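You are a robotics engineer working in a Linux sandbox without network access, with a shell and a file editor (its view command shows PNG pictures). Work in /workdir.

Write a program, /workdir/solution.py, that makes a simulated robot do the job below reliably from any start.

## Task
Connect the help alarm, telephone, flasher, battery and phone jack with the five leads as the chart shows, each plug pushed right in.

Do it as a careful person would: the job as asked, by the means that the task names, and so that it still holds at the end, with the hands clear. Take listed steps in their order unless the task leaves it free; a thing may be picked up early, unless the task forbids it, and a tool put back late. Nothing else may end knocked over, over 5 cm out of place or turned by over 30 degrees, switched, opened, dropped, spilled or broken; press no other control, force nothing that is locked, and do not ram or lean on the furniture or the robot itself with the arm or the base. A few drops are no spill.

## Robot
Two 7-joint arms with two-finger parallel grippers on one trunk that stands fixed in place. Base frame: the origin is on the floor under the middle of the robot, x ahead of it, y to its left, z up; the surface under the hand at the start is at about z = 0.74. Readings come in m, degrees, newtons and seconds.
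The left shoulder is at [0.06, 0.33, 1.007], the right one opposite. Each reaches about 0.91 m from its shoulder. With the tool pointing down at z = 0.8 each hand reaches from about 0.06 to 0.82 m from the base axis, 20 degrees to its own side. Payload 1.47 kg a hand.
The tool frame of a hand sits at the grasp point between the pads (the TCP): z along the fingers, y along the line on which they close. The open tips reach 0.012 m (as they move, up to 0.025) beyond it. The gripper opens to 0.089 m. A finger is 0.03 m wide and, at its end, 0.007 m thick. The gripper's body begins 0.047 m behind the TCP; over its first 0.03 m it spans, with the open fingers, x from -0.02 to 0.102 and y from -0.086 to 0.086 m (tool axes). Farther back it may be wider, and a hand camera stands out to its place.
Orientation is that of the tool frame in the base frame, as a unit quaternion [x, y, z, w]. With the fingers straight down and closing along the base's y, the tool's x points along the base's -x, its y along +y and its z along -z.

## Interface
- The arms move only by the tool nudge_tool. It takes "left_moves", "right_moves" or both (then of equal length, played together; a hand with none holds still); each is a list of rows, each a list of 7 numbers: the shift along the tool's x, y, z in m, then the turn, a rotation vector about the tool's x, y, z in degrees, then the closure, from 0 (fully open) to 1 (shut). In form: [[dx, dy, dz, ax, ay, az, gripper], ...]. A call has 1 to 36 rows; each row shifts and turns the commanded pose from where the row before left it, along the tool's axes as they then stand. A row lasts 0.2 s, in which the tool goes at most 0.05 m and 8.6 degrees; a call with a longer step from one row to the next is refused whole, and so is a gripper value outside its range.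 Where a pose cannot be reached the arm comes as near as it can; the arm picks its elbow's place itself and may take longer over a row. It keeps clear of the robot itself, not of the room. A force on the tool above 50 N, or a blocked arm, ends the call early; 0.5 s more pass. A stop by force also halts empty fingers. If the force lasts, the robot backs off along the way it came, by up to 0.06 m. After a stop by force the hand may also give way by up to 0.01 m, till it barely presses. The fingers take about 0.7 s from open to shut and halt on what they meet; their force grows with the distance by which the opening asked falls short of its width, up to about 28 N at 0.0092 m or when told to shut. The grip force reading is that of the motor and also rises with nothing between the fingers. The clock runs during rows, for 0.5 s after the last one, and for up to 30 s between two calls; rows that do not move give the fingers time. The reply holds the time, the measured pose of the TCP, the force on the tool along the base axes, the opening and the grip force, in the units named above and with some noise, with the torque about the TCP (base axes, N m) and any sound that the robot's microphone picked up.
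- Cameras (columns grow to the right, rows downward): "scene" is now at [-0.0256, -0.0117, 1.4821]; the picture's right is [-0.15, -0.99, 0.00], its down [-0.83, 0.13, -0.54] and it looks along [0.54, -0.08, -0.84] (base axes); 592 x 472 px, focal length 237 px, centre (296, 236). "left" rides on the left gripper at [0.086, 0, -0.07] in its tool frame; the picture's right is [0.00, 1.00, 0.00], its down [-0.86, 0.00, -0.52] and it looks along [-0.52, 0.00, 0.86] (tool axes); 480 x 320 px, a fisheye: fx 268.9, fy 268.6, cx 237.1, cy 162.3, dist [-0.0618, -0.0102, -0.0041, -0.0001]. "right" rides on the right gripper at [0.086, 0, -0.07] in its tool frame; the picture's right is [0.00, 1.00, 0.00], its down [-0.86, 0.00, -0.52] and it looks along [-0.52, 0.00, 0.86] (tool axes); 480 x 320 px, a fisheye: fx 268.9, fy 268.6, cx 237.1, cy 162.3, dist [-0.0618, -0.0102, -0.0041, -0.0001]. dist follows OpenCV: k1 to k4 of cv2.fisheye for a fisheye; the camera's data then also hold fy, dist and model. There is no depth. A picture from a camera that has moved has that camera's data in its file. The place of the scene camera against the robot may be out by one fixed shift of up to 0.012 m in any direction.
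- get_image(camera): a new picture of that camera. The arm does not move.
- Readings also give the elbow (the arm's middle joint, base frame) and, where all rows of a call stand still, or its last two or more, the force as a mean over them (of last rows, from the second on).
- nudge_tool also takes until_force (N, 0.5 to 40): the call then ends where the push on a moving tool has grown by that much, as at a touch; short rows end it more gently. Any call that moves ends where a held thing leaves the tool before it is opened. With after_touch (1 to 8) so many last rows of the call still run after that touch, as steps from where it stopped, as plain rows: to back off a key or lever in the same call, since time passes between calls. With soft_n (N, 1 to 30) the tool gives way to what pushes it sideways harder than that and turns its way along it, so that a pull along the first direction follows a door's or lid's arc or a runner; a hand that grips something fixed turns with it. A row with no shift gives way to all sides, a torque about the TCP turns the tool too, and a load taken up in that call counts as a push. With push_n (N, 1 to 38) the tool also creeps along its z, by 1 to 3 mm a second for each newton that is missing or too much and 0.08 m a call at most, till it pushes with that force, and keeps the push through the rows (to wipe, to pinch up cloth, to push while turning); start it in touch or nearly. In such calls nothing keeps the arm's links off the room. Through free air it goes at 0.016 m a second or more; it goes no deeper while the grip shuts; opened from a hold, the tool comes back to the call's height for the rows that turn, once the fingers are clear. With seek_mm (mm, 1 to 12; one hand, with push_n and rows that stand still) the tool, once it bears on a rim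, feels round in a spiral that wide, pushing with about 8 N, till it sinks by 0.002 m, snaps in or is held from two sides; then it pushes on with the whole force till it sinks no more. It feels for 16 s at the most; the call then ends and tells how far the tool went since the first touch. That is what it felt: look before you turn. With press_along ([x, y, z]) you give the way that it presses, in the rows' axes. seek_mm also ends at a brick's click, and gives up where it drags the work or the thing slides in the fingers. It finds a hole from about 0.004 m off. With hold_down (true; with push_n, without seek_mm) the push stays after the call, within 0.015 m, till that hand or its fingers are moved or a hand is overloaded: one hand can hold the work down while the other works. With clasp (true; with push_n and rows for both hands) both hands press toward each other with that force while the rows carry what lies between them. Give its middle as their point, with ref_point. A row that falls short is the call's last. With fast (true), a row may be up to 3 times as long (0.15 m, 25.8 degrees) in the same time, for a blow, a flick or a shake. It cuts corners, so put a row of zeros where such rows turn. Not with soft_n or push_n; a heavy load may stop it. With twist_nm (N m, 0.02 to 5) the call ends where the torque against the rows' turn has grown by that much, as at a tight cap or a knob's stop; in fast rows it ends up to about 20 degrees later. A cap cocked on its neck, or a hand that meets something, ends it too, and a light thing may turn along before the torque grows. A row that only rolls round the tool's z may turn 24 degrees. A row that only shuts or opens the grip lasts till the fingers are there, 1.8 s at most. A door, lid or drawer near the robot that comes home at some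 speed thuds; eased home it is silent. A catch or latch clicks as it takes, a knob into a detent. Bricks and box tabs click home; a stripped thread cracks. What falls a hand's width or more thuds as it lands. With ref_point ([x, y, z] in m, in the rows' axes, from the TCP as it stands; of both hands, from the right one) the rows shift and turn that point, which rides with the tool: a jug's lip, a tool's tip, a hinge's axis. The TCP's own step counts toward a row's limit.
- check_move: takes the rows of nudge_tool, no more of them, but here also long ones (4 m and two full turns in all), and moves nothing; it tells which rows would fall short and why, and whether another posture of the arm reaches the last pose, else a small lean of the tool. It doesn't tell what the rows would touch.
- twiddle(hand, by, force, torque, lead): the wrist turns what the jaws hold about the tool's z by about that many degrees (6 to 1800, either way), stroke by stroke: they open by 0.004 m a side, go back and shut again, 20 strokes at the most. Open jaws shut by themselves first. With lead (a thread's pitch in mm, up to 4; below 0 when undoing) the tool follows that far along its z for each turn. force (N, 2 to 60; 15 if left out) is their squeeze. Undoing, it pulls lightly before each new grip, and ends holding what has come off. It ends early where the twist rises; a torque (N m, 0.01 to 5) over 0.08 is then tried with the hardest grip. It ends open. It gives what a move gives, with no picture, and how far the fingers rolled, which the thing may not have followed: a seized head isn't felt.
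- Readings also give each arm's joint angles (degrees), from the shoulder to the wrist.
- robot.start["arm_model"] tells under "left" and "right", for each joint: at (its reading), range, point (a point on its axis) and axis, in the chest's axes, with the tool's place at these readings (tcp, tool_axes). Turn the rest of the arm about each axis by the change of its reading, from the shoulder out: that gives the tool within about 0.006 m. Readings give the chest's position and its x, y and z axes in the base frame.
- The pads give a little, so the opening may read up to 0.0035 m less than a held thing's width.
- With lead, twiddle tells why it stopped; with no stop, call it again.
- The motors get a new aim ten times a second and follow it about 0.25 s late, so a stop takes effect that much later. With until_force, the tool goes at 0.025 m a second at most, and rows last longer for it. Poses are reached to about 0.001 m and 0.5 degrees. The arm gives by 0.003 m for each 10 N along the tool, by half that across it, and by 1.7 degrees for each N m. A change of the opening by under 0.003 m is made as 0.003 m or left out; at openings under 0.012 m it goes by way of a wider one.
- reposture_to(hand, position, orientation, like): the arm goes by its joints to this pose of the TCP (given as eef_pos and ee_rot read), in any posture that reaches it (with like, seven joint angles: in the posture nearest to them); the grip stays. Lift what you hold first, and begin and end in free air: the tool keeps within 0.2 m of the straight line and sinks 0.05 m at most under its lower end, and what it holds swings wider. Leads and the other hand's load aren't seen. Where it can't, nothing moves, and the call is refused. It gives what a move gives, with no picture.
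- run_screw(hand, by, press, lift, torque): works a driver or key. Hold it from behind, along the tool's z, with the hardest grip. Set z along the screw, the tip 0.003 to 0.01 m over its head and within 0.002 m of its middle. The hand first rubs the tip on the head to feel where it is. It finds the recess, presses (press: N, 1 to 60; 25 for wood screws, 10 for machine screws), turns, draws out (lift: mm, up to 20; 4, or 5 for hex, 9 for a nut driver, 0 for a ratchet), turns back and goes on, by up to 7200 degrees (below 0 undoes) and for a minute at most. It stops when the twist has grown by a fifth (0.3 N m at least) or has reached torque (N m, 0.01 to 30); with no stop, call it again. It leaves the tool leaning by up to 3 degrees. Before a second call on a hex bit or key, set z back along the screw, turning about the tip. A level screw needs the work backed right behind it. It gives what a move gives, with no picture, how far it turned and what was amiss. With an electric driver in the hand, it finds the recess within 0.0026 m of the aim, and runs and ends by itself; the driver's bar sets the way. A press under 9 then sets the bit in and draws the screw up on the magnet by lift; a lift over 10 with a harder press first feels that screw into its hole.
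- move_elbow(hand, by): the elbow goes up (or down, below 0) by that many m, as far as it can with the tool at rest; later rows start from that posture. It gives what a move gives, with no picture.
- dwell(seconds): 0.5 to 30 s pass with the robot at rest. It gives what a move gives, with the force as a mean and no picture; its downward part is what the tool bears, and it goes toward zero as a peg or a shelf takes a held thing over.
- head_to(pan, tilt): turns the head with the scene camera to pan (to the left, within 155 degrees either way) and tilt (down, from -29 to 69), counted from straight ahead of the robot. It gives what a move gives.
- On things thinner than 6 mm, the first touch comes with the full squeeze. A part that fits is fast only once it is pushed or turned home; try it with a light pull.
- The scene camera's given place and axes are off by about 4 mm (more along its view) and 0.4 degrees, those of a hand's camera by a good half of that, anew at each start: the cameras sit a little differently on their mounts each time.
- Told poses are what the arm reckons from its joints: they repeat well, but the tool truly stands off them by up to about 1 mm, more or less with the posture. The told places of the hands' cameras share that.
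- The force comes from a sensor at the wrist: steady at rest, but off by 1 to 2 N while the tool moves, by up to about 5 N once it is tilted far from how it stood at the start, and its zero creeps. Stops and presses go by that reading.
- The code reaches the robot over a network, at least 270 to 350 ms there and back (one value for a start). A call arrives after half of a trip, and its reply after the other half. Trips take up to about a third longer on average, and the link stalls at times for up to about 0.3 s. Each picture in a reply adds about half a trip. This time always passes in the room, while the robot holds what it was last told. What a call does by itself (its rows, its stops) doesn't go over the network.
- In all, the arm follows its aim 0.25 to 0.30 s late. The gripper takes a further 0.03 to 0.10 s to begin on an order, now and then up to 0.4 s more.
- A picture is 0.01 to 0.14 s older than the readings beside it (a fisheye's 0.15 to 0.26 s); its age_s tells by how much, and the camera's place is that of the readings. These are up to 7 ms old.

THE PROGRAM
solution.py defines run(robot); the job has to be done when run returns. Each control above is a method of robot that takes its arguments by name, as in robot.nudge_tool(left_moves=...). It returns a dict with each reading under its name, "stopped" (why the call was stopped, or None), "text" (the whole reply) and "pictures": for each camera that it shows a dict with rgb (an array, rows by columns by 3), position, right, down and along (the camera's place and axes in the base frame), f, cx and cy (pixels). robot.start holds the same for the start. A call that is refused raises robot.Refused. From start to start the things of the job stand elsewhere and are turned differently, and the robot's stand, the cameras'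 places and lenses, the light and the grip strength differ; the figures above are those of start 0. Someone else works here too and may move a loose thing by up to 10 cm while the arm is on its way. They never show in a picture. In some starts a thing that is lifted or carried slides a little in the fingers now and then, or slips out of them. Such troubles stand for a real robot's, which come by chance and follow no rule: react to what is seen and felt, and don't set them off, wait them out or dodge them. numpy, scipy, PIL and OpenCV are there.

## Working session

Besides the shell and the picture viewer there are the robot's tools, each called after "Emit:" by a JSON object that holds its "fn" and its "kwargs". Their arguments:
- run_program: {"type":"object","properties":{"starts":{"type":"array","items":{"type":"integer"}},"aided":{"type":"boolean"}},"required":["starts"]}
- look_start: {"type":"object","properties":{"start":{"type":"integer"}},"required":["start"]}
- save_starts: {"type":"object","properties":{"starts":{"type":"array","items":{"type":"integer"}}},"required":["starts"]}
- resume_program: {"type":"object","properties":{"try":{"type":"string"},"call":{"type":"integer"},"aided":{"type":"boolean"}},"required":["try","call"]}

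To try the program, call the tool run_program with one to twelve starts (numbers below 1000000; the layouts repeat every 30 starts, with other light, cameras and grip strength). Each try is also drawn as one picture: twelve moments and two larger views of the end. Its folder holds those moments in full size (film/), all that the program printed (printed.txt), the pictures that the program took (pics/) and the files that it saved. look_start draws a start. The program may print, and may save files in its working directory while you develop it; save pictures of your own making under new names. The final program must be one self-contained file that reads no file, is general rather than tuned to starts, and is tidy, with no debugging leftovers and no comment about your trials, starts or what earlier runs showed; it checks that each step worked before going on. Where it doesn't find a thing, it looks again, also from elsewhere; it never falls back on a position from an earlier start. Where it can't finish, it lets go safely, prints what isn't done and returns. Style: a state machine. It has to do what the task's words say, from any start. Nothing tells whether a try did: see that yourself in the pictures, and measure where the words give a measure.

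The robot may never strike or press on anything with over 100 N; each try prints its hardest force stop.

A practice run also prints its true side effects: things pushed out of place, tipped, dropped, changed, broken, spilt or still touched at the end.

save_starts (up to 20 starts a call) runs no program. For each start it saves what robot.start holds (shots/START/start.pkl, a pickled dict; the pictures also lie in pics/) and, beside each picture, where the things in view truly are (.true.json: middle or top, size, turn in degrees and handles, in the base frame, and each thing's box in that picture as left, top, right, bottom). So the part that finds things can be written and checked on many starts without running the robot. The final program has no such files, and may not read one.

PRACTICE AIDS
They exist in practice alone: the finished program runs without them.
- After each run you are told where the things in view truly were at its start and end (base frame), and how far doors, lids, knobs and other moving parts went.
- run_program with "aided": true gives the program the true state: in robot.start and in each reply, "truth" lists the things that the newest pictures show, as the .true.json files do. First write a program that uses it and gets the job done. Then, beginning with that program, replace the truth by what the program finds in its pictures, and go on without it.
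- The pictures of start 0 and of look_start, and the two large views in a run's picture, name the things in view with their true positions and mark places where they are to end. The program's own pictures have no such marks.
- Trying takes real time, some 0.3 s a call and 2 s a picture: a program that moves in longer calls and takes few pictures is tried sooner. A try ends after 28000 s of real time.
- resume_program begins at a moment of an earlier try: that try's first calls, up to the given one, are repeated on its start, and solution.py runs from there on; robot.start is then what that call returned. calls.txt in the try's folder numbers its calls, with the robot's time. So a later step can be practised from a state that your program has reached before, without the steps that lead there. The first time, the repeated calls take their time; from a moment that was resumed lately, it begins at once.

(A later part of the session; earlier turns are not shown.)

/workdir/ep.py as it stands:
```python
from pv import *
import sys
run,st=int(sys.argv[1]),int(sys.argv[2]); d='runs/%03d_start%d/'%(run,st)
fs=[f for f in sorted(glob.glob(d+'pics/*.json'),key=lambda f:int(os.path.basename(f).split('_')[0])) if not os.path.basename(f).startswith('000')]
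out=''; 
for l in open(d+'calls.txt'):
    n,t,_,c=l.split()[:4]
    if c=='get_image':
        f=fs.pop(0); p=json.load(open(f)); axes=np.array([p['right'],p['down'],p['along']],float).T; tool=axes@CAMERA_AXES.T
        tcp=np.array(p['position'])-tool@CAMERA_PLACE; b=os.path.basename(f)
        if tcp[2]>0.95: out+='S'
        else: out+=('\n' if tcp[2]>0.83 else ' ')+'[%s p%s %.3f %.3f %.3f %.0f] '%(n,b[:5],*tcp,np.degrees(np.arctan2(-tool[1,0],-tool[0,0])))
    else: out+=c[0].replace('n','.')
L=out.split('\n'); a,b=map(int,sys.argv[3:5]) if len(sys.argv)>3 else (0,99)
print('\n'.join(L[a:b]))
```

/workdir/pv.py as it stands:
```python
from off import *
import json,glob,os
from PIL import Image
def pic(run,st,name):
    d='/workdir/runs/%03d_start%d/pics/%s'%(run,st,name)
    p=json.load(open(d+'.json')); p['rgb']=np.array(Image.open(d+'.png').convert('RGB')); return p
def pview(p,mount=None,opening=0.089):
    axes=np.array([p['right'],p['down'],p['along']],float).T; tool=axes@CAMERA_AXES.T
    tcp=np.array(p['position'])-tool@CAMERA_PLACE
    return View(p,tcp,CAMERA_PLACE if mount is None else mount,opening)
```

View /workdir/tmp.png

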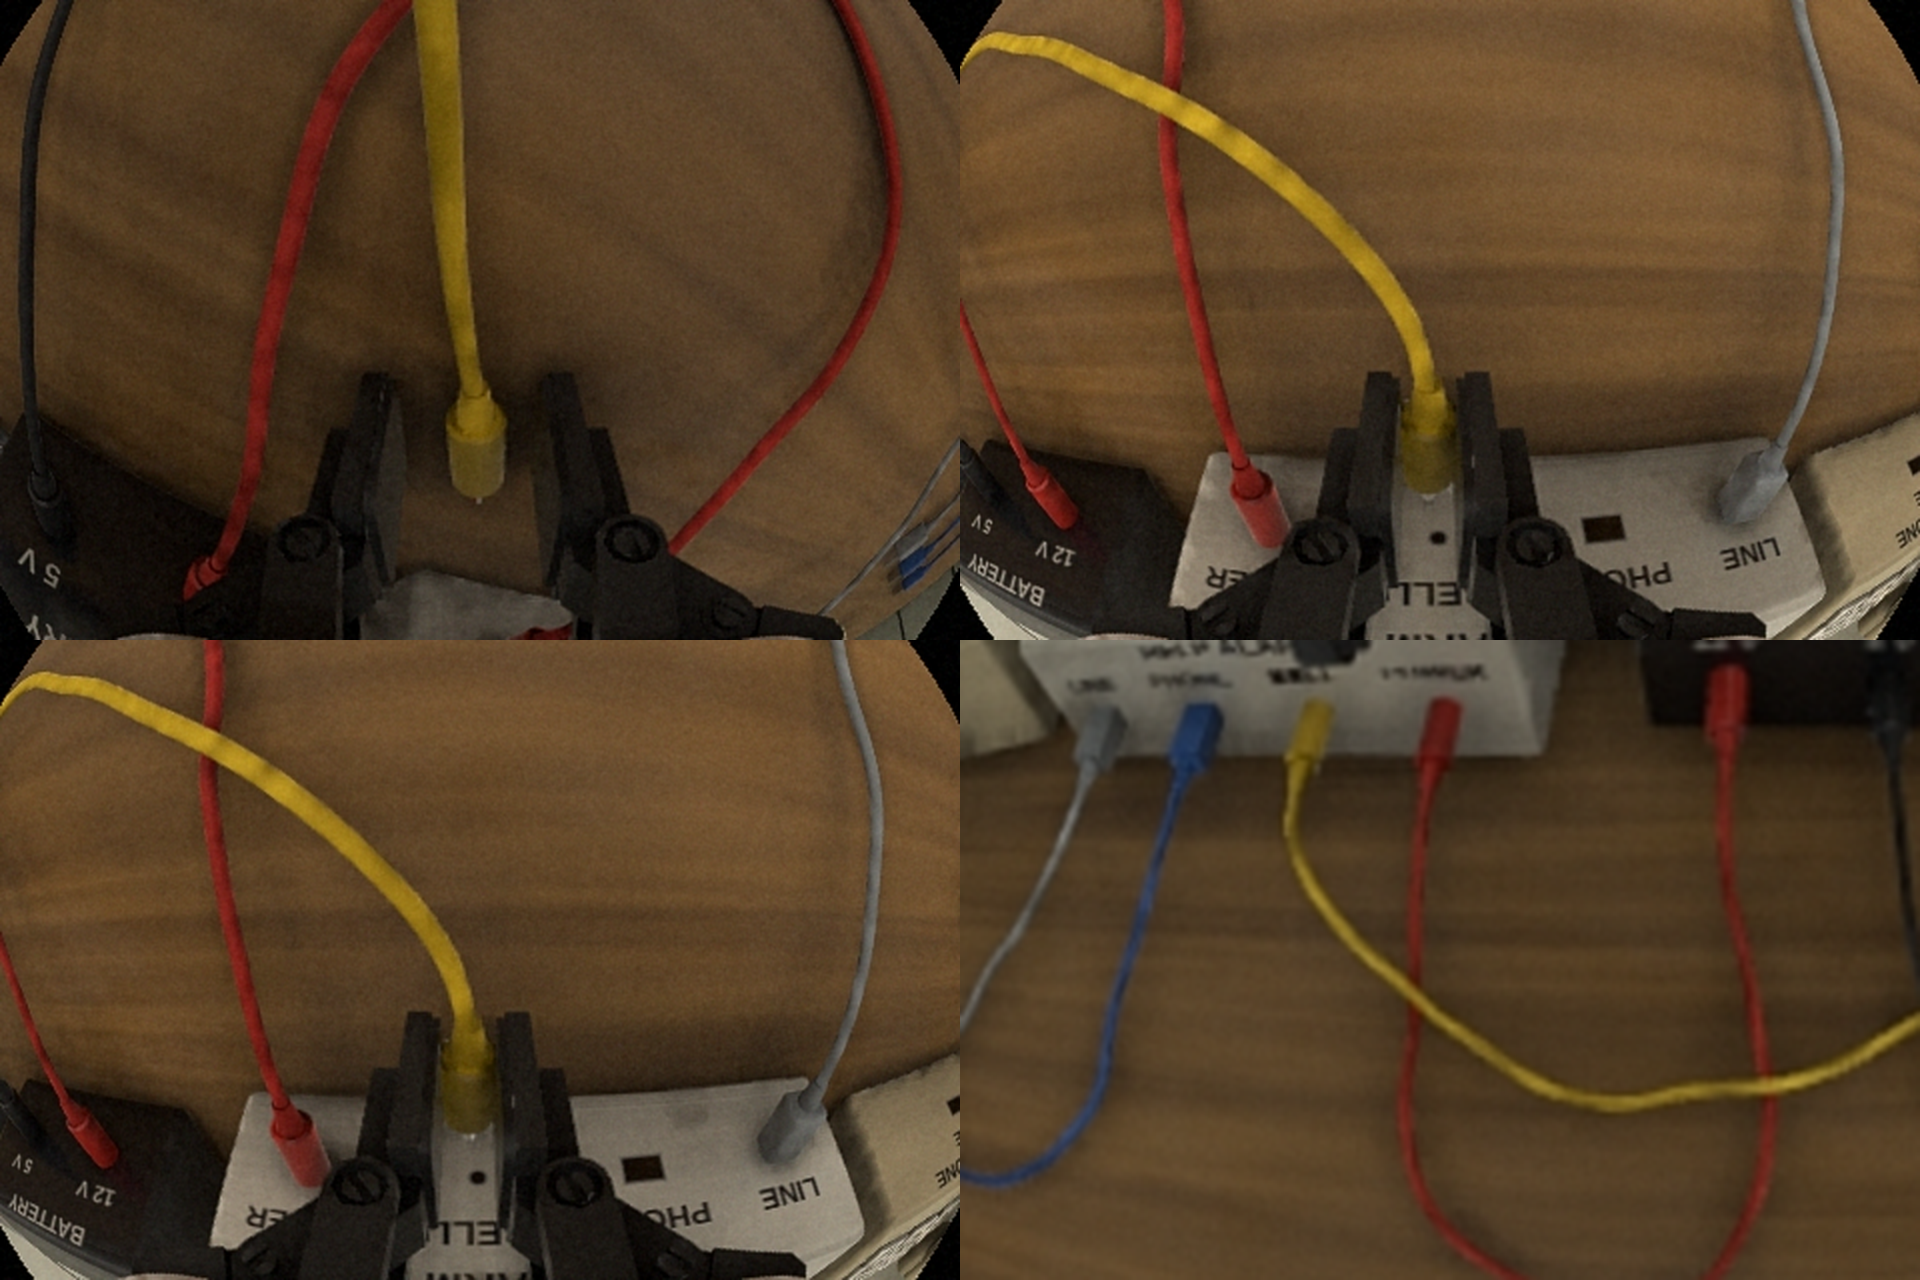

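Emit:
{"fn": "run_program", "kwargs": {"starts": [390,393,395,396,397,398,399,400,402,403,404,417]}}

```text
start 390: the program ran to its end; ended at 899 s after 406 calls; force stops 0; side effects: none; picture: runs/043_start390/film.png
truly, at the start (base frame, m): grey lead middle [0.36, 0.093, 0.744]; grey plug middle [0.466, 0.172, 0.746], turned -75.0 degrees; grey plug middle [0.491, 0.075, 0.746], turned -75.0 degrees; blue lead middle [0.322, 0.147, 0.743]; blue plug middle [0.436, 0.214, 0.746], turned -82.0 degrees; blue plug middle [0.45, 0.115, 0.746], turned -82.0 degrees; yellow lead middle [0.4, -0.333, 0.743]; yellow plug middle [0.532, -0.319, 0.746], turned -106.0 degrees; yellow plug middle [0.504, -0.415, 0.746], turned -106.0 degrees; red lead middle [0.404, -0.056, 0.743]; red plug middle [0.508, 0.024, 0.746], turned -76.0 degrees; red plug middle [0.532, -0.074, 0.746], turned -72.0 degrees; black lead middle [0.379, -0.169, 0.744]; black plug middle [0.438, -0.053, 0.746], turned -52.0 degrees; black plug middle [0.506, -0.131, 0.746], turned -51.0 degrees; big button telephone middle [0.634, 0.197, 0.795], turned -78.0 degrees
truly, at the end (base frame, m): grey lead middle [0.446, 0.182, 0.756]; grey plug middle [0.533, 0.337, 0.776], turned -84.0 degrees; grey plug middle [0.556, 0.045, 0.776], turned -83.0 degrees; blue lead middle [0.44, 0.07, 0.757]; blue plug middle [0.549, 0.179, 0.776], turned -78.0 degrees; blue plug middle [0.563, -0.006, 0.776], turned -83.0 degrees; yellow lead middle [0.489, -0.219, 0.763]; yellow plug middle [0.57, -0.058, 0.776], turned -82.0 degrees; yellow plug middle [0.608, -0.351, 0.776], turned -84.0 degrees; red lead middle [0.484, -0.213, 0.756]; red plug middle [0.574, -0.11, 0.776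], turned -81.0 degrees; red plug middle [0.583, -0.191, 0.776], turned -83.0 degrees; black lead middle [0.492, -0.298, 0.759]; black plug middle [0.589, -0.246, 0.776], turned -84.0 degrees; black plug middle [0.611, -0.407, 0.776], turned -85.0 degrees; backup power pack middle [0.679, -0.208, 0.784], turned -84.0 degrees
the red plug is in 12 V of the battery
the yellow plug is in BELL of the flasher
the black plug is in POWER of the flasher
the black plug is in 5 V of the battery
the red plug is in POWER of the help alarm
the yellow plug is in BELL of the help alarm
the blue plug is in PHONE of the help alarm
the grey plug is in LINE of the phone jack
the blue plug is in LINE of the telephone
the grey plug is in LINE of the help alarm

start 393: the program ran to its end; ended at 960 s after 412 calls; force stops 0; side effects: none; picture: runs/043_start393/film.png
truly, at the start (base frame, m): grey lead middle [0.486, 0.185, 0.743]; grey plug middle [0.615, 0.213, 0.746], turned -100.0 degrees; grey plug middle [0.598, 0.114, 0.746], turned -100.0 degrees; blue lead middle [0.54, 0.335, 0.743]; blue plug middle [0.671, 0.358, 0.746], turned -102.0 degrees; blue plug middle [0.65, 0.261, 0.746], turned -102.0 degrees; yellow lead middle [0.309, -0.196, 0.74]; yellow plug middle [0.441, -0.204, 0.746], turned -115.0 degrees; yellow plug middle [0.399, -0.293, 0.746], turned -115.0 degrees; red lead middle [0.492, 0.043, 0.743]; red plug middle [0.62, 0.068, 0.746], turned -102.0 degrees; red plug middle [0.6, -0.03, 0.746], turned -101.0 degrees; black lead middle [0.391, -0.037, 0.743]; black plug middle [0.522, -0.043, 0.746], turned -109.0 degrees; black plug middle [0.479, -0.132, 0.746], turned -116.0 degrees; backup power pack middle [0.717, -0.185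, 0.784], turned -99.0 degrees
truly, at the end (base frame, m): grey lead middle [0.609, 0.264, 0.758]; grey plug middle [0.741, 0.38, 0.776], turned -103.0 degrees; grey plug middle [0.677, 0.105, 0.776], turned -103.0 degrees; blue lead middle [0.581, 0.18, 0.756]; blue plug middle [0.716, 0.237, 0.776], turned -107.0 degrees; blue plug middle [0.666, 0.054, 0.776], turned -103.0 degrees; yellow lead middle [0.526, -0.125, 0.76]; yellow plug middle [0.655, 0.003, 0.776], turned -102.0 degrees; yellow plug middle [0.586, -0.295, 0.776], turned -103.0 degrees; red lead middle [0.518, -0.078, 0.754]; red plug middle [0.641, -0.047, 0.776], turned -103.0 degrees; red plug middle [0.63, -0.142, 0.776], turned -99.0 degrees; black lead middle [0.483, -0.244, 0.757]; black plug middle [0.62, -0.197, 0.776], turned -99.0 degrees; black plug middle [0.572, -0.349, 0.776], turned -103.0 degrees; big button telephone middle [0.799, 0.212, 0.795], turned -107.0 degrees
the grey plug is in LINE of the help alarm
the yellow plug is in BELL of the flasher
the black plug is in POWER of the flasher
the black plug is in 5 V of the battery
the red plug is in 12 V of the battery
the red plug is in POWER of the help alarm
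the yellow plug is in BELL of the help alarm
the blue plug is in PHONE of the help alarm
the blue plug is in LINE of the telephone
the grey plug is in LINE of the phone jack

start 395: the program ran to its end; ended at 914 s after 413 calls; force stops 0; side effects: none; picture: runs/043_start395/film.png
truly, at the start (base frame, m): grey lead middle [0.417, 0.115, 0.743]; grey plug middle [0.526, 0.19, 0.746], turned -78.0 degrees; grey plug middle [0.547, 0.092, 0.746], turned -78.0 degrees; blue lead middle [0.37, 0.34, 0.743]; blue plug middle [0.495, 0.385, 0.746], turned -92.0 degrees; blue plug middle [0.491, 0.285, 0.746], turned -92.0 degrees; yellow lead middle [0.41, -0.338, 0.742]; yellow plug middle [0.516, -0.257, 0.746], turned -75.0 degrees; yellow plug middle [0.542, -0.353, 0.746], turned -75.0 degrees; red lead middle [0.438, -0.022, 0.743]; red plug middle [0.551, 0.044, 0.746], turned -82.0 degrees; red plug middle [0.565, -0.055, 0.746], turned -82.0 degrees; black lead middle [0.451, -0.146, 0.743]; black plug middle [0.575, -0.105, 0.746], turned -94.0 degrees; black plug middle [0.568, -0.204, 0.746], turned -94.0 degrees; backup power pack middle [0.727, -0.158, 0.784], turned -81.0 degrees
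truly, at the end (base frame, m): grey lead middle [0.513, 0.237, 0.759]; grey plug middle [0.603, 0.39, 0.776], turned -87.0 degrees; grey plug middle [0.623, 0.104, 0.776], turned -81.0 degrees; blue lead middle [0.506, 0.145, 0.756]; blue plug middle [0.609, 0.25, 0.776], turned -88.0 degrees; blue plug middle [0.631, 0.053, 0.776], turned -82.0 degrees; yellow lead middle [0.55, -0.157, 0.759]; yellow plug middle [0.641, 0.002, 0.776], turned -80.0 degrees; yellow plug middle [0.656, -0.3, 0.776], turned -86.0 degrees; red lead middle [0.534, -0.145, 0.757]; red plug middle [0.647, -0.05, 0.776], turned -80.0 degrees; red plug middle [0.63, -0.145, 0.776], turned -81.0 degrees; black lead middle [0.532, -0.286, 0.755]; black plug middle [0.639, -0.2, 0.776], turned -82.0 degrees; black plug middle [0.657, -0.357, 0.776], turned -86.0 degrees; backup power pack middle [0.727, -0.158, 0.784], turned -81.0 degrees
the yellow plug is in BELL of the flasher
the black plug is in POWER of the flasher
the red plug is in 12 V of the battery
the yellow plug is in BELL of the help alarm
the black plug is in 5 V of the battery
the grey plug is in LINE of the help alarm
SURVEY: reposture_to was refused: it found no way there; nothing moved
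the red plug is in POWER of the help alarm
the blue plug is in PHONE of the help alarm
the blue plug is in LINE of the telephone
the grey plug is in LINE of the phone jack

start 396: the program ran to its end; ended at 1218 s after 521 calls; force stops 0; side effects: none; picture: runs/043_start396/film.png
truly, at the start (base frame, m): grey lead middle [0.317, 0.118, 0.743]; grey plug middle [0.449, 0.131, 0.746], turned -107.0 degrees; grey plug middle [0.42, 0.034, 0.747], turned -105.0 degrees; blue lead middle [0.341, 0.241, 0.743]; blue plug middle [0.467, 0.279, 0.746], turned -95.0 degrees; blue plug middle [0.458, 0.18, 0.746], turned -95.0 degrees; yellow lead middle [0.306, -0.353, 0.743]; yellow plug middle [0.401, -0.26, 0.746], turned -67.0 degrees; yellow plug middle [0.439, -0.352, 0.746], turned -67.0 degrees; red lead middle [0.39, 0.015, 0.743]; red plug middle [0.506, 0.075, 0.746], turned -85.0 degrees; red plug middle [0.515, -0.024, 0.746], turned -85.0 degrees; black lead middle [0.366, -0.19, 0.743]; black plug middle [0.464, -0.104, 0.746], turned -71.0 degrees; black plug middle [0.496, -0.198, 0.746], turned -71.0 degrees; big button telephone middle [0.665, 0.256, 0.795], turned -84.0 degrees
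truly, at the end (base frame, m): grey lead middle [0.47, 0.273, 0.757]; grey plug middle [0.574, 0.411, 0.776], turned -91.0 degrees; grey plug middle [0.574, 0.134, 0.776], turned -96.0 degrees; blue lead middle [0.458, 0.181, 0.757]; blue plug middle [0.579, 0.248, 0.776], turned -85.0 degrees; blue plug middle [0.57, 0.082, 0.776], turned -95.0 degrees; yellow lead middle [0.464, -0.12, 0.759]; yellow plug middle [0.566, 0.03, 0.776], turned -95.0 degrees; yellow plug middle [0.55, -0.28, 0.776], turned -92.0 degrees; red lead middle [0.472, -0.016, 0.755]; red plug middle [0.56, -0.021, 0.776], turned -94.0 degrees; red plug middle [0.566, -0.127, 0.776], turned -88.0 degrees; black lead middle [0.441, -0.248, 0.756]; black plug middle [0.569, -0.183, 0.776], turned -88.0 degrees; black plug middle [0.545, -0.336, 0.776], turned -93.0 degrees; big button telephone middle [0.665, 0.256, 0.795], turned -85.0 degrees
the blue plug is in LINE of the telephone
the yellow plug is in BELL of the flasher
the black plug is in POWER of the flasher
the black plug is in 5 V of the battery
the red plug is in 12 V of the battery
the red plug is in POWER of the help alarm
the blue plug is in PHONE of the help alarm
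the grey plug is in LINE of the phone jack
PICK: the right hand did not get where it was sent (stopped in row 5 (right hand): the force on the tool changed by as much as was asked; the commanded pose now lies on the row's line, as far along as the tool got)
CARRY: the right hand did not get where it was sent (stopped in row 7 (right hand): the force on the tool changed by as much as was asked; the commanded pose now lies on the row's line, as far along as the tool got)
the grey plug is in LINE of the help alarm
the yellow plug is in BELL of the help alarm

start 397: the program ran to its end; ended at 971 s after 437 calls; force stops 0; side effects: none; picture: runs/043_start397/film.png
truly, at the start (base frame, m): grey lead middle [0.452, 0.106, 0.744]; grey plug middle [0.553, 0.19, 0.746], turned -72.0 degrees; grey plug middle [0.584, 0.095, 0.746], turned -73.0 degrees; blue lead middle [0.443, 0.352, 0.743]; blue plug middle [0.575, 0.353, 0.746], turned -112.0 degrees; blue plug middle [0.538, 0.26, 0.746], turned -112.0 degrees; yellow lead middle [0.406, -0.158, 0.745]; yellow plug middle [0.537, -0.148, 0.746], turned -107.0 degrees; yellow plug middle [0.511, -0.242, 0.746], turned -106.0 degrees; red lead middle [0.444, 0.036, 0.743]; red plug middle [0.574, 0.04, 0.747], turned -111.0 degrees; red plug middle [0.54, -0.054, 0.746], turned -111.0 degrees; black lead middle [0.392, -0.165, 0.743]; black plug middle [0.504, -0.104, 0.747], turned -83.0 degrees; black plug middle [0.52, -0.196, 0.746], turned -81.0 degrees; backup power pack middle [0.71, -0.195, 0.784], turned -94.0 degrees
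truly, at the end (base frame, m): grey lead middle [0.601, 0.196, 0.765]; grey plug middle [0.685, 0.37, 0.776], turned -94.0 degrees; grey plug middle [0.653, 0.09, 0.776], turned -92.0 degrees; blue lead middle [0.549, 0.131, 0.758]; blue plug middle [0.682, 0.211, 0.776], turned -80.0 degrees; blue plug middle [0.651, 0.039, 0.776], turned -93.0 degrees; yellow lead middle [0.544, -0.16, 0.756]; yellow plug middle [0.649, -0.014, 0.776], turned -92.0 degrees; yellow plug middle [0.631, -0.319, 0.776], turned -95.0 degrees; red lead middle [0.564, -0.035, 0.76]; red plug middle [0.644, -0.065, 0.776], turned -95.0 degrees; red plug middle [0.619, -0.16, 0.776], turned -94.0 degrees; black lead middle [0.503, -0.294, 0.756]; black plug middle [0.615, -0.217, 0.776], turned -93.0 degrees; black plug middle [0.624, -0.375, 0.776], turned -95.0 degrees; backup power pack middle [0.71, -0.195, 0.784], turned -94.0 degrees
the grey plug is in LINE of the help alarm
the yellow plug is in BELL of the flasher
the black plug is in POWER of the flasher
the black plug is in 5 V of the battery
the red plug is in 12 V of the battery
the red plug is in POWER of the help alarm
the yellow plug is in BELL of the help alarm
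the blue plug is in PHONE of the help alarm
the blue plug is in LINE of the telephone
the grey plug is in LINE of the phone jack

start 398: the program ran to its end; ended at 1022 s after 454 calls; force stops 0; side effects: none; picture: runs/043_start398/film.png
truly, at the start (base frame, m): grey lead middle [0.365, 0.136, 0.743]; grey plug middle [0.473, 0.212, 0.746], turned -77.0 degrees; grey plug middle [0.496, 0.115, 0.746], turned -77.0 degrees; blue lead middle [0.291, 0.328, 0.743]; blue plug middle [0.422, 0.344, 0.746], turned -105.0 degrees; blue plug middle [0.396, 0.247, 0.746], turned -105.0 degrees; yellow lead middle [0.44, -0.256, 0.743]; yellow plug middle [0.572, -0.243, 0.746], turned -106.0 degrees; yellow plug middle [0.544, -0.339, 0.746], turned -106.0 degrees; red lead middle [0.425, -0.022, 0.743]; red plug middle [0.532, 0.052, 0.746], turned -78.0 degrees; red plug middle [0.553, -0.045, 0.746], turned -78.0 degrees; black lead middle [0.372, -0.178, 0.744]; black plug middle [0.481, -0.105, 0.746], turned -79.0 degrees; black plug middle [0.5, -0.204, 0.747], turned -80.0 degrees; backup power pack middle [0.7, -0.145, 0.784], turned -80.0 degrees
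truly, at the end (base frame, m): grey lead middle [0.438, 0.238, 0.757]; grey plug middle [0.513, 0.391, 0.776], turned -79.0 degrees; grey plug middle [0.568, 0.122, 0.776], turned -80.0 degrees; blue lead middle [0.454, 0.14, 0.756]; blue plug middle [0.559, 0.252, 0.776], turned -78.0 degrees; blue plug middle [0.578, 0.071, 0.776], turned -79.0 degrees; yellow lead middle [0.519, -0.159, 0.761]; yellow plug middle [0.589, 0.02, 0.776], turned -77.0 degrees; yellow plug middle [0.633, -0.29, 0.776], turned -81.0 degrees; red lead middle [0.483, -0.105, 0.756]; red plug middle [0.597, -0.031, 0.776], turned -79.0 degrees; red plug middle [0.603, -0.133, 0.776], turned -80.0 degrees; black lead middle [0.526, -0.236, 0.76]; black plug middle [0.613, -0.188, 0.776], turned -80.0 degrees; black plug middle [0.64, -0.346, 0.776], turned -81.0 degrees; backup power pack middle [0.7, -0.144, 0.784], turned -80.0 degrees
the grey plug is in LINE of the help alarm
the yellow plug is in BELL of the flasher
the black plug is in POWER of the flasher
the black plug is in 5 V of the battery
the yellow plug is in BELL of the help alarm
the red plug is in 12 V of the battery
the red plug is in POWER of the help alarm
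the blue plug is in PHONE of the help alarm
the grey plug is in LINE of the phone jack
LAND: something lies beside the blue plug
the blue plug is in LINE of the telephone

start 399: the program ran to its end; ended at 1192 s after 544 calls; force stops 0; side effects: none; picture: runs/043_start399/film.png
truly, at the start (base frame, m): grey lead middle [0.418, 0.135, 0.742]; grey plug middle [0.531, 0.133, 0.747], turned -120.0 degrees; grey plug middle [0.531, 0.049, 0.747], turned -115.0 degrees; blue lead middle [0.472, 0.369, 0.742]; blue plug middle [0.604, 0.377, 0.746], turned -109.0 degrees; blue plug middle [0.572, 0.282, 0.746], turned -109.0 degrees; yellow lead middle [0.379, -0.204, 0.742]; yellow plug middle [0.487, -0.134, 0.746], turned -82.0 degrees; yellow plug middle [0.511, -0.221, 0.746], turned -75.0 degrees; red lead middle [0.491, 0.129, 0.743]; red plug middle [0.608, 0.195, 0.746], turned -84.0 degrees; red plug middle [0.614, 0.09, 0.746], turned -84.0 degrees; black lead middle [0.488, -0.06, 0.743]; black plug middle [0.604, -0.001, 0.746], turned -85.0 degrees; black plug middle [0.612, -0.1, 0.746], turned -86.0 degrees
truly, at the end (base frame, m): grey lead middle [0.644, 0.288, 0.783]; grey plug middle [0.74, 0.39, 0.777], turned -98.0 degrees; grey plug middle [0.552, 0.181, 0.748], turned 23.0 degrees; blue lead middle [0.476, 0.369, 0.742]; blue plug middle [0.604, 0.377, 0.746], turned -109.0 degrees; blue plug middle [0.58, 0.284, 0.746], turned -109.0 degrees; yellow lead middle [0.608, -0.089, 0.765]; yellow plug middle [0.693, 0.073, 0.776], turned -131.0 degrees; yellow plug middle [0.618, -0.29, 0.776], turned -101.0 degrees; red lead middle [0.672, 0.046, 0.803]; red plug middle [0.657, 0.037, 0.775], turned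 -134.0 degrees; red plug middle [0.669, -0.104, 0.776], turned -122.0 degrees; black lead middle [0.517, -0.218, 0.756]; black plug middle [0.641, -0.154, 0.776], turned -119.0 degrees; black plug middle [0.606, -0.345, 0.776], turned -100.0 degrees; big button telephone middle [0.784, 0.247, 0.795], turned -95.0 degrees
the yellow plug is in BELL of the flasher
the black plug is in POWER of the flasher
the black plug is in 5 V of the battery
the yellow plug is in BELL of the help alarm
the grey plug is in LINE of the phone jack
the red plug is in 12 V of the battery
the red plug is in POWER of the help alarm
CARRY: the left hand did not get where it was sent (stopped in row 3 (left hand): the force on the tool changed by as much as was asked; the commanded pose now lies on the row's line, as far along as the tool got)
SURVEY: reposture_to was refused: it found no way there; nothing moved
SURVEY: the help alarm was not found
SURVEY: the help alarm was not found
SURVEY: the help alarm was not found
SURVEY: the help alarm was not found
SURVEY: the help alarm was not found
SURVEY: the help alarm was not found
not done: the grey lead is not in LINE of the help alarm
not done: the blue lead is not in PHONE of the help alarm
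not done: the blue lead is not in LINE of the telephone

start 400: the program ran to its end; ended at 939 s after 427 calls; force stops 0; side effects: none; picture: runs/043_start400/film.png
truly, at the start (base frame, m): grey lead middle [0.373, 0.23, 0.743]; grey plug middle [0.504, 0.231, 0.746], turned -113.0 degrees; grey plug middle [0.469, 0.137, 0.746], turned -112.0 degrees; blue lead middle [0.361, 0.349, 0.744]; blue plug middle [0.475, 0.426, 0.746], turned -71.0 degrees; blue plug middle [0.486, 0.321, 0.746], turned -78.0 degrees; yellow lead middle [0.451, -0.302, 0.743]; yellow plug middle [0.584, -0.296, 0.746], turned -110.0 degrees; yellow plug middle [0.55, -0.39, 0.746], turned -110.0 degrees; red lead middle [0.444, 0.023, 0.743]; red plug middle [0.554, 0.093, 0.746], turned -80.0 degrees; red plug middle [0.571, -0.006, 0.746], turned -80.0 degrees; black lead middle [0.435, -0.153, 0.743]; black plug middle [0.556, -0.102, 0.746], turned -90.0 degrees; black plug middle [0.556, -0.202, 0.746], turned -90.0 degrees; backup power pack middle [0.725, -0.15, 0.784], turned -92.0 degrees
truly, at the end (base frame, m): grey lead middle [0.492, 0.256, 0.756]; grey plug middle [0.569, 0.408, 0.776], turned -84.0 degrees; grey plug middle [0.617, 0.132, 0.776], turned -83.0 degrees; blue lead middle [0.484, 0.151, 0.757]; blue plug middle [0.574, 0.262, 0.776], turned -81.0 degrees; blue plug middle [0.624, 0.081, 0.776], turned -83.0 degrees; yellow lead middle [0.539, -0.137, 0.76]; yellow plug middle [0.631, 0.029, 0.776], turned -82.0 degrees; yellow plug middle [0.637, -0.281, 0.776], turned -84.0 degrees; red lead middle [0.515, -0.078, 0.755]; red plug middle [0.635, -0.023, 0.776], turned -83.0 degrees; red plug middle [0.633, -0.118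, 0.776], turned -92.0 degrees; black lead middle [0.533, -0.224, 0.759]; black plug middle [0.63, -0.174, 0.776], turned -92.0 degrees; black plug middle [0.64, -0.336, 0.776], turned -85.0 degrees; big button telephone middle [0.66, 0.276, 0.795], turned -81.0 degrees
the black plug is in POWER of the flasher
the black plug is in 5 V of the battery
the red plug is in 12 V of the battery
the red plug is in POWER of the help alarm
the grey plug is in LINE of the help alarm
the yellow plug is in BELL of the help alarm
the yellow plug is in BELL of the flasher
the blue plug is in PHONE of the help alarm
the blue plug is in LINE of the telephone
the grey plug is in LINE of the phone jack

start 402: the program ran to its end; ended at 1176 s after 499 calls; force stops 0; side effects: none; picture: runs/043_start402/film.png
truly, at the start (base frame, m): grey lead middle [0.502, 0.164, 0.744]; grey plug middle [0.633, 0.183, 0.746], turned -104.0 degrees; grey plug middle [0.608, 0.086, 0.746], turned -104.0 degrees; blue lead middle [0.533, 0.345, 0.743]; blue plug middle [0.66, 0.384, 0.746], turned -95.0 degrees; blue plug middle [0.651, 0.284, 0.746], turned -95.0 degrees; yellow lead middle [0.359, -0.214, 0.743]; yellow plug middle [0.486, -0.174, 0.747], turned -92.0 degrees; yellow plug middle [0.476, -0.273, 0.746], turned -95.0 degrees; red lead middle [0.505, 0.087, 0.743]; red plug middle [0.627, 0.136, 0.746], turned -91.0 degrees; red plug middle [0.625, 0.036, 0.746], turned -91.0 degrees; black lead middle [0.459, -0.178, 0.743]; black plug middle [0.564, -0.1, 0.746], turned -76.0 degrees; black plug middle [0.589, -0.196, 0.746], turned -76.0 degrees; big button telephone middle [0.804, 0.196, 0.795], turned -97.0 degrees
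truly, at the end (base frame, m): grey lead middle [0.633, 0.231, 0.759]; grey plug middle [0.768, 0.345, 0.776], turned -104.0 degrees; grey plug middle [0.697, 0.071, 0.776], turned -105.0 degrees; blue lead middle [0.588, 0.14, 0.755]; blue plug middle [0.718, 0.206, 0.776], turned -97.0 degrees; blue plug middle [0.684, 0.021, 0.776], turned -105.0 degrees; yellow lead middle [0.539, -0.164, 0.757]; yellow plug middle [0.671, -0.03, 0.776], turned -103.0 degrees; yellow plug middle [0.594, -0.325, 0.776], turned -105.0 degrees; red lead middle [0.534, -0.099, 0.757]; red plug middle [0.656, -0.079, 0.776], turned -105.0 degrees; red plug middle [0.643, -0.177, 0.776], turned -99.0 degrees; black lead middle [0.523, -0.235, 0.759]; black plug middle [0.635, -0.232, 0.776], turned -99.0 degrees; black plug middle [0.578, -0.379, 0.776], turned -105.0 degrees; big button telephone middle [0.804, 0.196, 0.795], turned -97.0 degrees
the yellow plug is in BELL of the flasher
the black plug is in POWER of the flasher
the black plug is in 5 V of the battery
the yellow plug is in BELL of the help alarm
the red plug is in 12 V of the battery
the red plug is in POWER of the help alarm
the grey plug is in LINE of the phone jack
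the blue plug is in PHONE of the help alarm
the blue plug is in LINE of the telephone
BACK_OFF: the grey plug did not find its socket
the grey plug is in LINE of the help alarm

start 403: the program ran to its end; ended at 1021 s after 446 calls; force stops 0; side effects: none; picture: runs/043_start403/film.png
truly, at the start (base frame, m): grey lead middle [0.485, 0.24, 0.744]; grey plug middle [0.616, 0.22, 0.746], turned -119.0 degrees; grey plug middle [0.564, 0.134, 0.746], turned -122.0 degrees; blue lead middle [0.43, 0.298, 0.742]; blue plug middle [0.538, 0.374, 0.746], turned -77.0 degrees; blue plug middle [0.56, 0.277, 0.747], turned -76.0 degrees; yellow lead middle [0.487, -0.296, 0.743]; yellow plug middle [0.604, -0.234, 0.746], turned -85.0 degrees; yellow plug middle [0.614, -0.334, 0.746], turned -85.0 degrees; red lead middle [0.496, 0.078, 0.743]; red plug middle [0.627, 0.079, 0.746], turned -113.0 degrees; red plug middle [0.589, -0.013, 0.746], turned -113.0 degrees; black lead middle [0.382, -0.006, 0.738]; black plug middle [0.5, 0.048, 0.747], turned -87.0 degrees; black plug middle [0.505, -0.052, 0.746], turned -89.0 degrees
truly, at the end (base frame, m): grey lead middle [0.603, 0.251, 0.759]; grey plug middle [0.717, 0.393, 0.776], turned -95.0 degrees; grey plug middle [0.69, 0.116, 0.776], turned -97.0 degrees; blue lead middle [0.588, 0.199, 0.758]; blue plug middle [0.704, 0.254, 0.776], turned -100.0 degrees; blue plug middle [0.684, 0.065, 0.776], turned -98.0 degrees; yellow lead middle [0.572, -0.134, 0.761]; yellow plug middle [0.679, 0.013, 0.776], turned -96.0 degrees; yellow plug middle [0.656, -0.296, 0.776], turned -95.0 degrees; red lead middle [0.557, -0.084, 0.755]; red plug middle [0.67, -0.039, 0.776],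 turned -97.0 degrees; red plug middle [0.68, -0.129, 0.776], turned -93.0 degrees; black lead middle [0.548, -0.251, 0.756]; black plug middle [0.677, -0.185, 0.776], turned -93.0 degrees; black plug middle [0.649, -0.351, 0.776], turned -96.0 degrees; big button telephone middle [0.79, 0.239, 0.795], turned -100.0 degrees
the yellow plug is in BELL of the flasher
the black plug is in POWER of the flasher
the black plug is in 5 V of the battery
the red plug is in 12 V of the battery
the red plug is in POWER of the help alarm
the yellow plug is in BELL of the help alarm
the grey plug is in LINE of the help alarm
PICK: the blue plug does not lie right in the fingers
the blue plug is in PHONE of the help alarm
the grey plug is in LINE of the phone jack
the blue plug is in LINE of the telephone

start 404: the program ran to its end; ended at 1079 s after 460 calls; force stops 0; side effects: none; picture: runs/043_start404/film.png
truly, at the start (base frame, m): grey lead middle [0.309, 0.096, 0.743]; grey plug middle [0.435, 0.136, 0.746], turned -94.0 degrees; grey plug middle [0.427, 0.036, 0.746], turned -94.0 degrees; blue lead middle [0.337, 0.296, 0.743]; blue plug middle [0.453, 0.359, 0.746], turned -84.0 degrees; blue plug middle [0.464, 0.259, 0.746], turned -84.0 degrees; yellow lead middle [0.294, -0.361, 0.74]; yellow plug middle [0.415, -0.306, 0.746], turned -87.0 degrees; yellow plug middle [0.419, -0.404, 0.746], turned -87.0 degrees; red lead middle [0.406, -0.028, 0.743]; red plug middle [0.527, 0.033, 0.746], turned -91.0 degrees; red plug middle [0.525, -0.067, 0.746], turned -91.0 degrees; black lead middle [0.299, -0.18, 0.741]; black plug middle [0.417, -0.124, 0.746], turned -87.0 degrees; black plug middle [0.422, -0.223, 0.746], turned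 -87.0 degrees; backup power pack middle [0.673, -0.208, 0.784], turned -92.0 degrees
truly, at the end (base frame, m): grey lead middle [0.474, 0.188, 0.758]; grey plug middle [0.542, 0.352, 0.776], turned -86.0 degrees; grey plug middle [0.597, 0.079, 0.776], turned -92.0 degrees; blue lead middle [0.46, 0.129, 0.758]; blue plug middle [0.552, 0.199, 0.776], turned -84.0 degrees; blue plug middle [0.594, 0.028, 0.776], turned -94.0 degrees; yellow lead middle [0.494, -0.178, 0.758]; yellow plug middle [0.592, -0.025, 0.776], turned -92.0 degrees; yellow plug middle [0.58, -0.338, 0.776], turned -87.0 degrees; red lead middle [0.476, -0.163, 0.759]; red plug middle [0.587, -0.077, 0.776], turned -92.0 degrees; red plug middle [0.581, -0.176, 0.776], turned -92.0 degrees; black lead middle [0.465, -0.303, 0.756]; black plug middle [0.579, -0.232, 0.776], turned -93.0 degrees; black plug middle [0.581, -0.394, 0.776], turned -87.0 degrees; big button telephone middle [0.638, 0.208, 0.795], turned -84.0 degrees
the grey plug is in LINE of the help alarm
the red plug is in 12 V of the battery
the yellow plug is in BELL of the help alarm
the yellow plug is in BELL of the flasher
the black plug is in POWER of the flasher
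the black plug is in 5 V of the battery
the red plug is in POWER of the help alarm
the grey plug is in LINE of the phone jack
the blue plug is in PHONE of the help alarm
the blue plug is in LINE of the telephone

start 417: the program ran to its end; ended at 2275 s after 914 calls; force stops 0; side effects: none; picture: runs/043_start417/film.png
truly, at the start (base frame, m): grey lead middle [0.375, 0.29, 0.744]; grey plug middle [0.468, 0.374, 0.746], turned -68.0 degrees; grey plug middle [0.514, 0.286, 0.746], turned -75.0 degrees; blue lead middle [0.262, 0.515, 0.743]; blue plug middle [0.394, 0.512, 0.746], turned -113.0 degrees; blue plug middle [0.355, 0.42, 0.746], turned -113.0 degrees; yellow lead middle [0.349, -0.138, 0.741]; yellow plug middle [0.419, -0.026, 0.746], turned -54.0 degrees; yellow plug middle [0.477, -0.106, 0.746], turned -54.0 degrees; red lead middle [0.365, 0.212, 0.743]; red plug middle [0.442, 0.316, 0.746], turned -59.0 degrees; red plug middle [0.495, 0.231, 0.747], turned -59.0 degrees; black lead middle [0.393, 0.156, 0.744]; black plug middle [0.524, 0.167, 0.746], turned -107.0 degrees; black plug middle [0.492, 0.073, 0.746], turned -107.0 degrees; backup power pack middle [0.693, 0.025, 0.784], turned -83.0 degrees
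truly, at the end (base frame, m): grey lead middle [0.42, 0.394, 0.758]; grey plug middle [0.473, 0.562, 0.776], turned -75.0 degrees; grey plug middle [0.555, 0.285, 0.776], turned -75.0 degrees; blue lead middle [0.447, 0.27, 0.753]; blue plug middle [0.505, 0.421, 0.776], turned -75.0 degrees; blue plug middle [0.571, 0.234, 0.776], turned -71.0 degrees; yellow lead middle [0.514, 0.009, 0.759]; yellow plug middle [0.588, 0.185, 0.776], turned -72.0 degrees; yellow plug middle [0.624, -0.112, 0.776], turned -78.0 degrees; red lead middle [0.495, 0.083, 0.761]; red plug middle [0.602, 0.135, 0.776], turned 108.0 degrees; red plug middle [0.603, 0.04, 0.776], turned 96.0 degrees; black lead middle [0.506, -0.109, 0.756]; black plug middle [0.61, -0.015, 0.776], turned -84.0 degrees; black plug middle [0.634, -0.168, 0.776], turned -78.0 degrees; big button telephone middle [0.589, 0.44, 0.795], turned -77.0 degrees
the yellow plug is in BELL of the flasher
the black plug is in POWER of the flasher
the grey plug is in LINE of the help alarm
PICK: the red plug is not between the fingers
PICK: the fingers do not hold the red plug alone (0.0056 m)
PICK: the black plug does not lie right in the fingers
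PICK: the black plug does not lie right in the fingers
LAND: something lies beside the red plug
LAND: the left hand did not get where it was sent (stopped in row 4 (left hand): the force on the tool changed by as much as was asked; the commanded pose now lies on the row's line, as far along as the tool got)
LAND: the left hand did not get where it was sent (stopped in row 3 (left hand): the force on the tool changed by as much as was asked; the commanded pose now lies on the row's line, as far along as the tool got)
the black plug is in 5 V of the battery
the blue plug is in PHONE of the help alarm
the grey plug is in LINE of the phone jack
CARRY: the left hand did not get where it was sent (stopped in row 3 (left hand): the force on the tool changed by as much as was asked; the commanded pose now lies on the row's line, as far along as the tool got)
the blue plug is in LINE of the telephone
the yellow plug is in BELL of the help alarm
CARRY: the left hand did not get where it was sent (stopped in row 7 (left hand): the force on the tool changed by as much as was asked; the commanded pose now lies on the row's line, as far along as the tool got)
CARRY: the right hand did not get where it was sent (stopped in row 4 (right hand): the force on the tool changed by as much as was asked; the commanded pose now lies on the row's line, as far along as the tool got)
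LAND: something lies beside the red plug
the red plug is in POWER of the help alarm
the red plug is in 12 V of the battery
```

```bash
cd /workdir && export OMP_NUM_THREADS=1 && python3 ep.py 43 399 | cut -c1-400
```

```text
rr.SS.SSr..
[12 p015_r 0.500 -0.225 0.842 11] .. [15 p019_r 0.500 -0.224 0.766 13] ... [19 p024_r 0.576 -0.282 0.796 -10] .............rr.SS.SSr..
[44 p057_r 0.608 -0.100 0.842 5] .. [47 p061_r 0.605 -0.101 0.767 5] ... [51 p066_r 0.568 -0.338 0.796 -9] .............r.SS.SSrr..
[76 p096_l 0.592 -0.023 0.843 50] .. [79 p100_l 0.591 -0.025 0.768 51] .......rr.SS.SSr..
[98 p123_r 0.582 -0.154 0.842 15] ... [102 p127_r 0.582 -0.154 0.767 17] ... [106 p132_r 0.602 -0.176 0.797 -17] r...... [114 p141_r 0.602 -0.177 0.797 -17] ................rr.SS.SSrr..
[143 p174_r 0.489 -0.139 0.842 39] .. [146 p177_r 0.487 -0.136 0.767 39] ... [150 p182_r 0.659 0.011 0.796 -7] r...... [158 p191_r 0.659 0.011 0.796 -7] ................rr.SS.SSr..
[186 p222_l 0.521 0.138 0.842 -31] .. [189 p225_l 0.524 0.138 0.768 -31] ... [193 p230_l 0.696 0.401 0.798 -10] . [195 p232_l 0.702 0.398 0.798 -10] .............r.SS.SSrr..
[220 p258_l 0.602 0.092 0.844 2] .. [223 p262_l 0.607 0.091 0.769 3] ... [227 p266_l 0.617 -0.124 0.799 -17] r..... [234 p274_l 0.616 -0.124 0.799 -17] ..............rr.SS.SSrr..
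[261 p302_l 0.656 0.209 0.844 47] ... [265 p307_l 0.659 0.210 0.769 46] ... [269 p311_l 0.652 -0.040 0.799 -7] r...... [277 p320_l 0.653 -0.040 0.798 -7] ................rr.SS.SSrr..
[306 p350_l 0.584 0.054 0.843 -93] .... [311 p356_l 0.583 0.055 0.770 -94] . [313 p358_l 0.586 0.060 0.770 -94] ..........................rrrr.SS.SSrr.SS.SSrr.SS.SSrr.SS.SSrrrr.SS.SSrr.SS.SSrr.SS.SSrr.SS.SSrrrr.SS.SSrr.SS.SSrr.SS.SSrr.SS.SSrrrr.SS.SSrr.SS.SSrr.SS.SSrr.SS.SSrrrr.SS.SSrr.SS.SSrr.SS.SSrr.SS.SSrrrr.SS.SSrr.SS.SSrr.SS.SSrr.SS.SS
```

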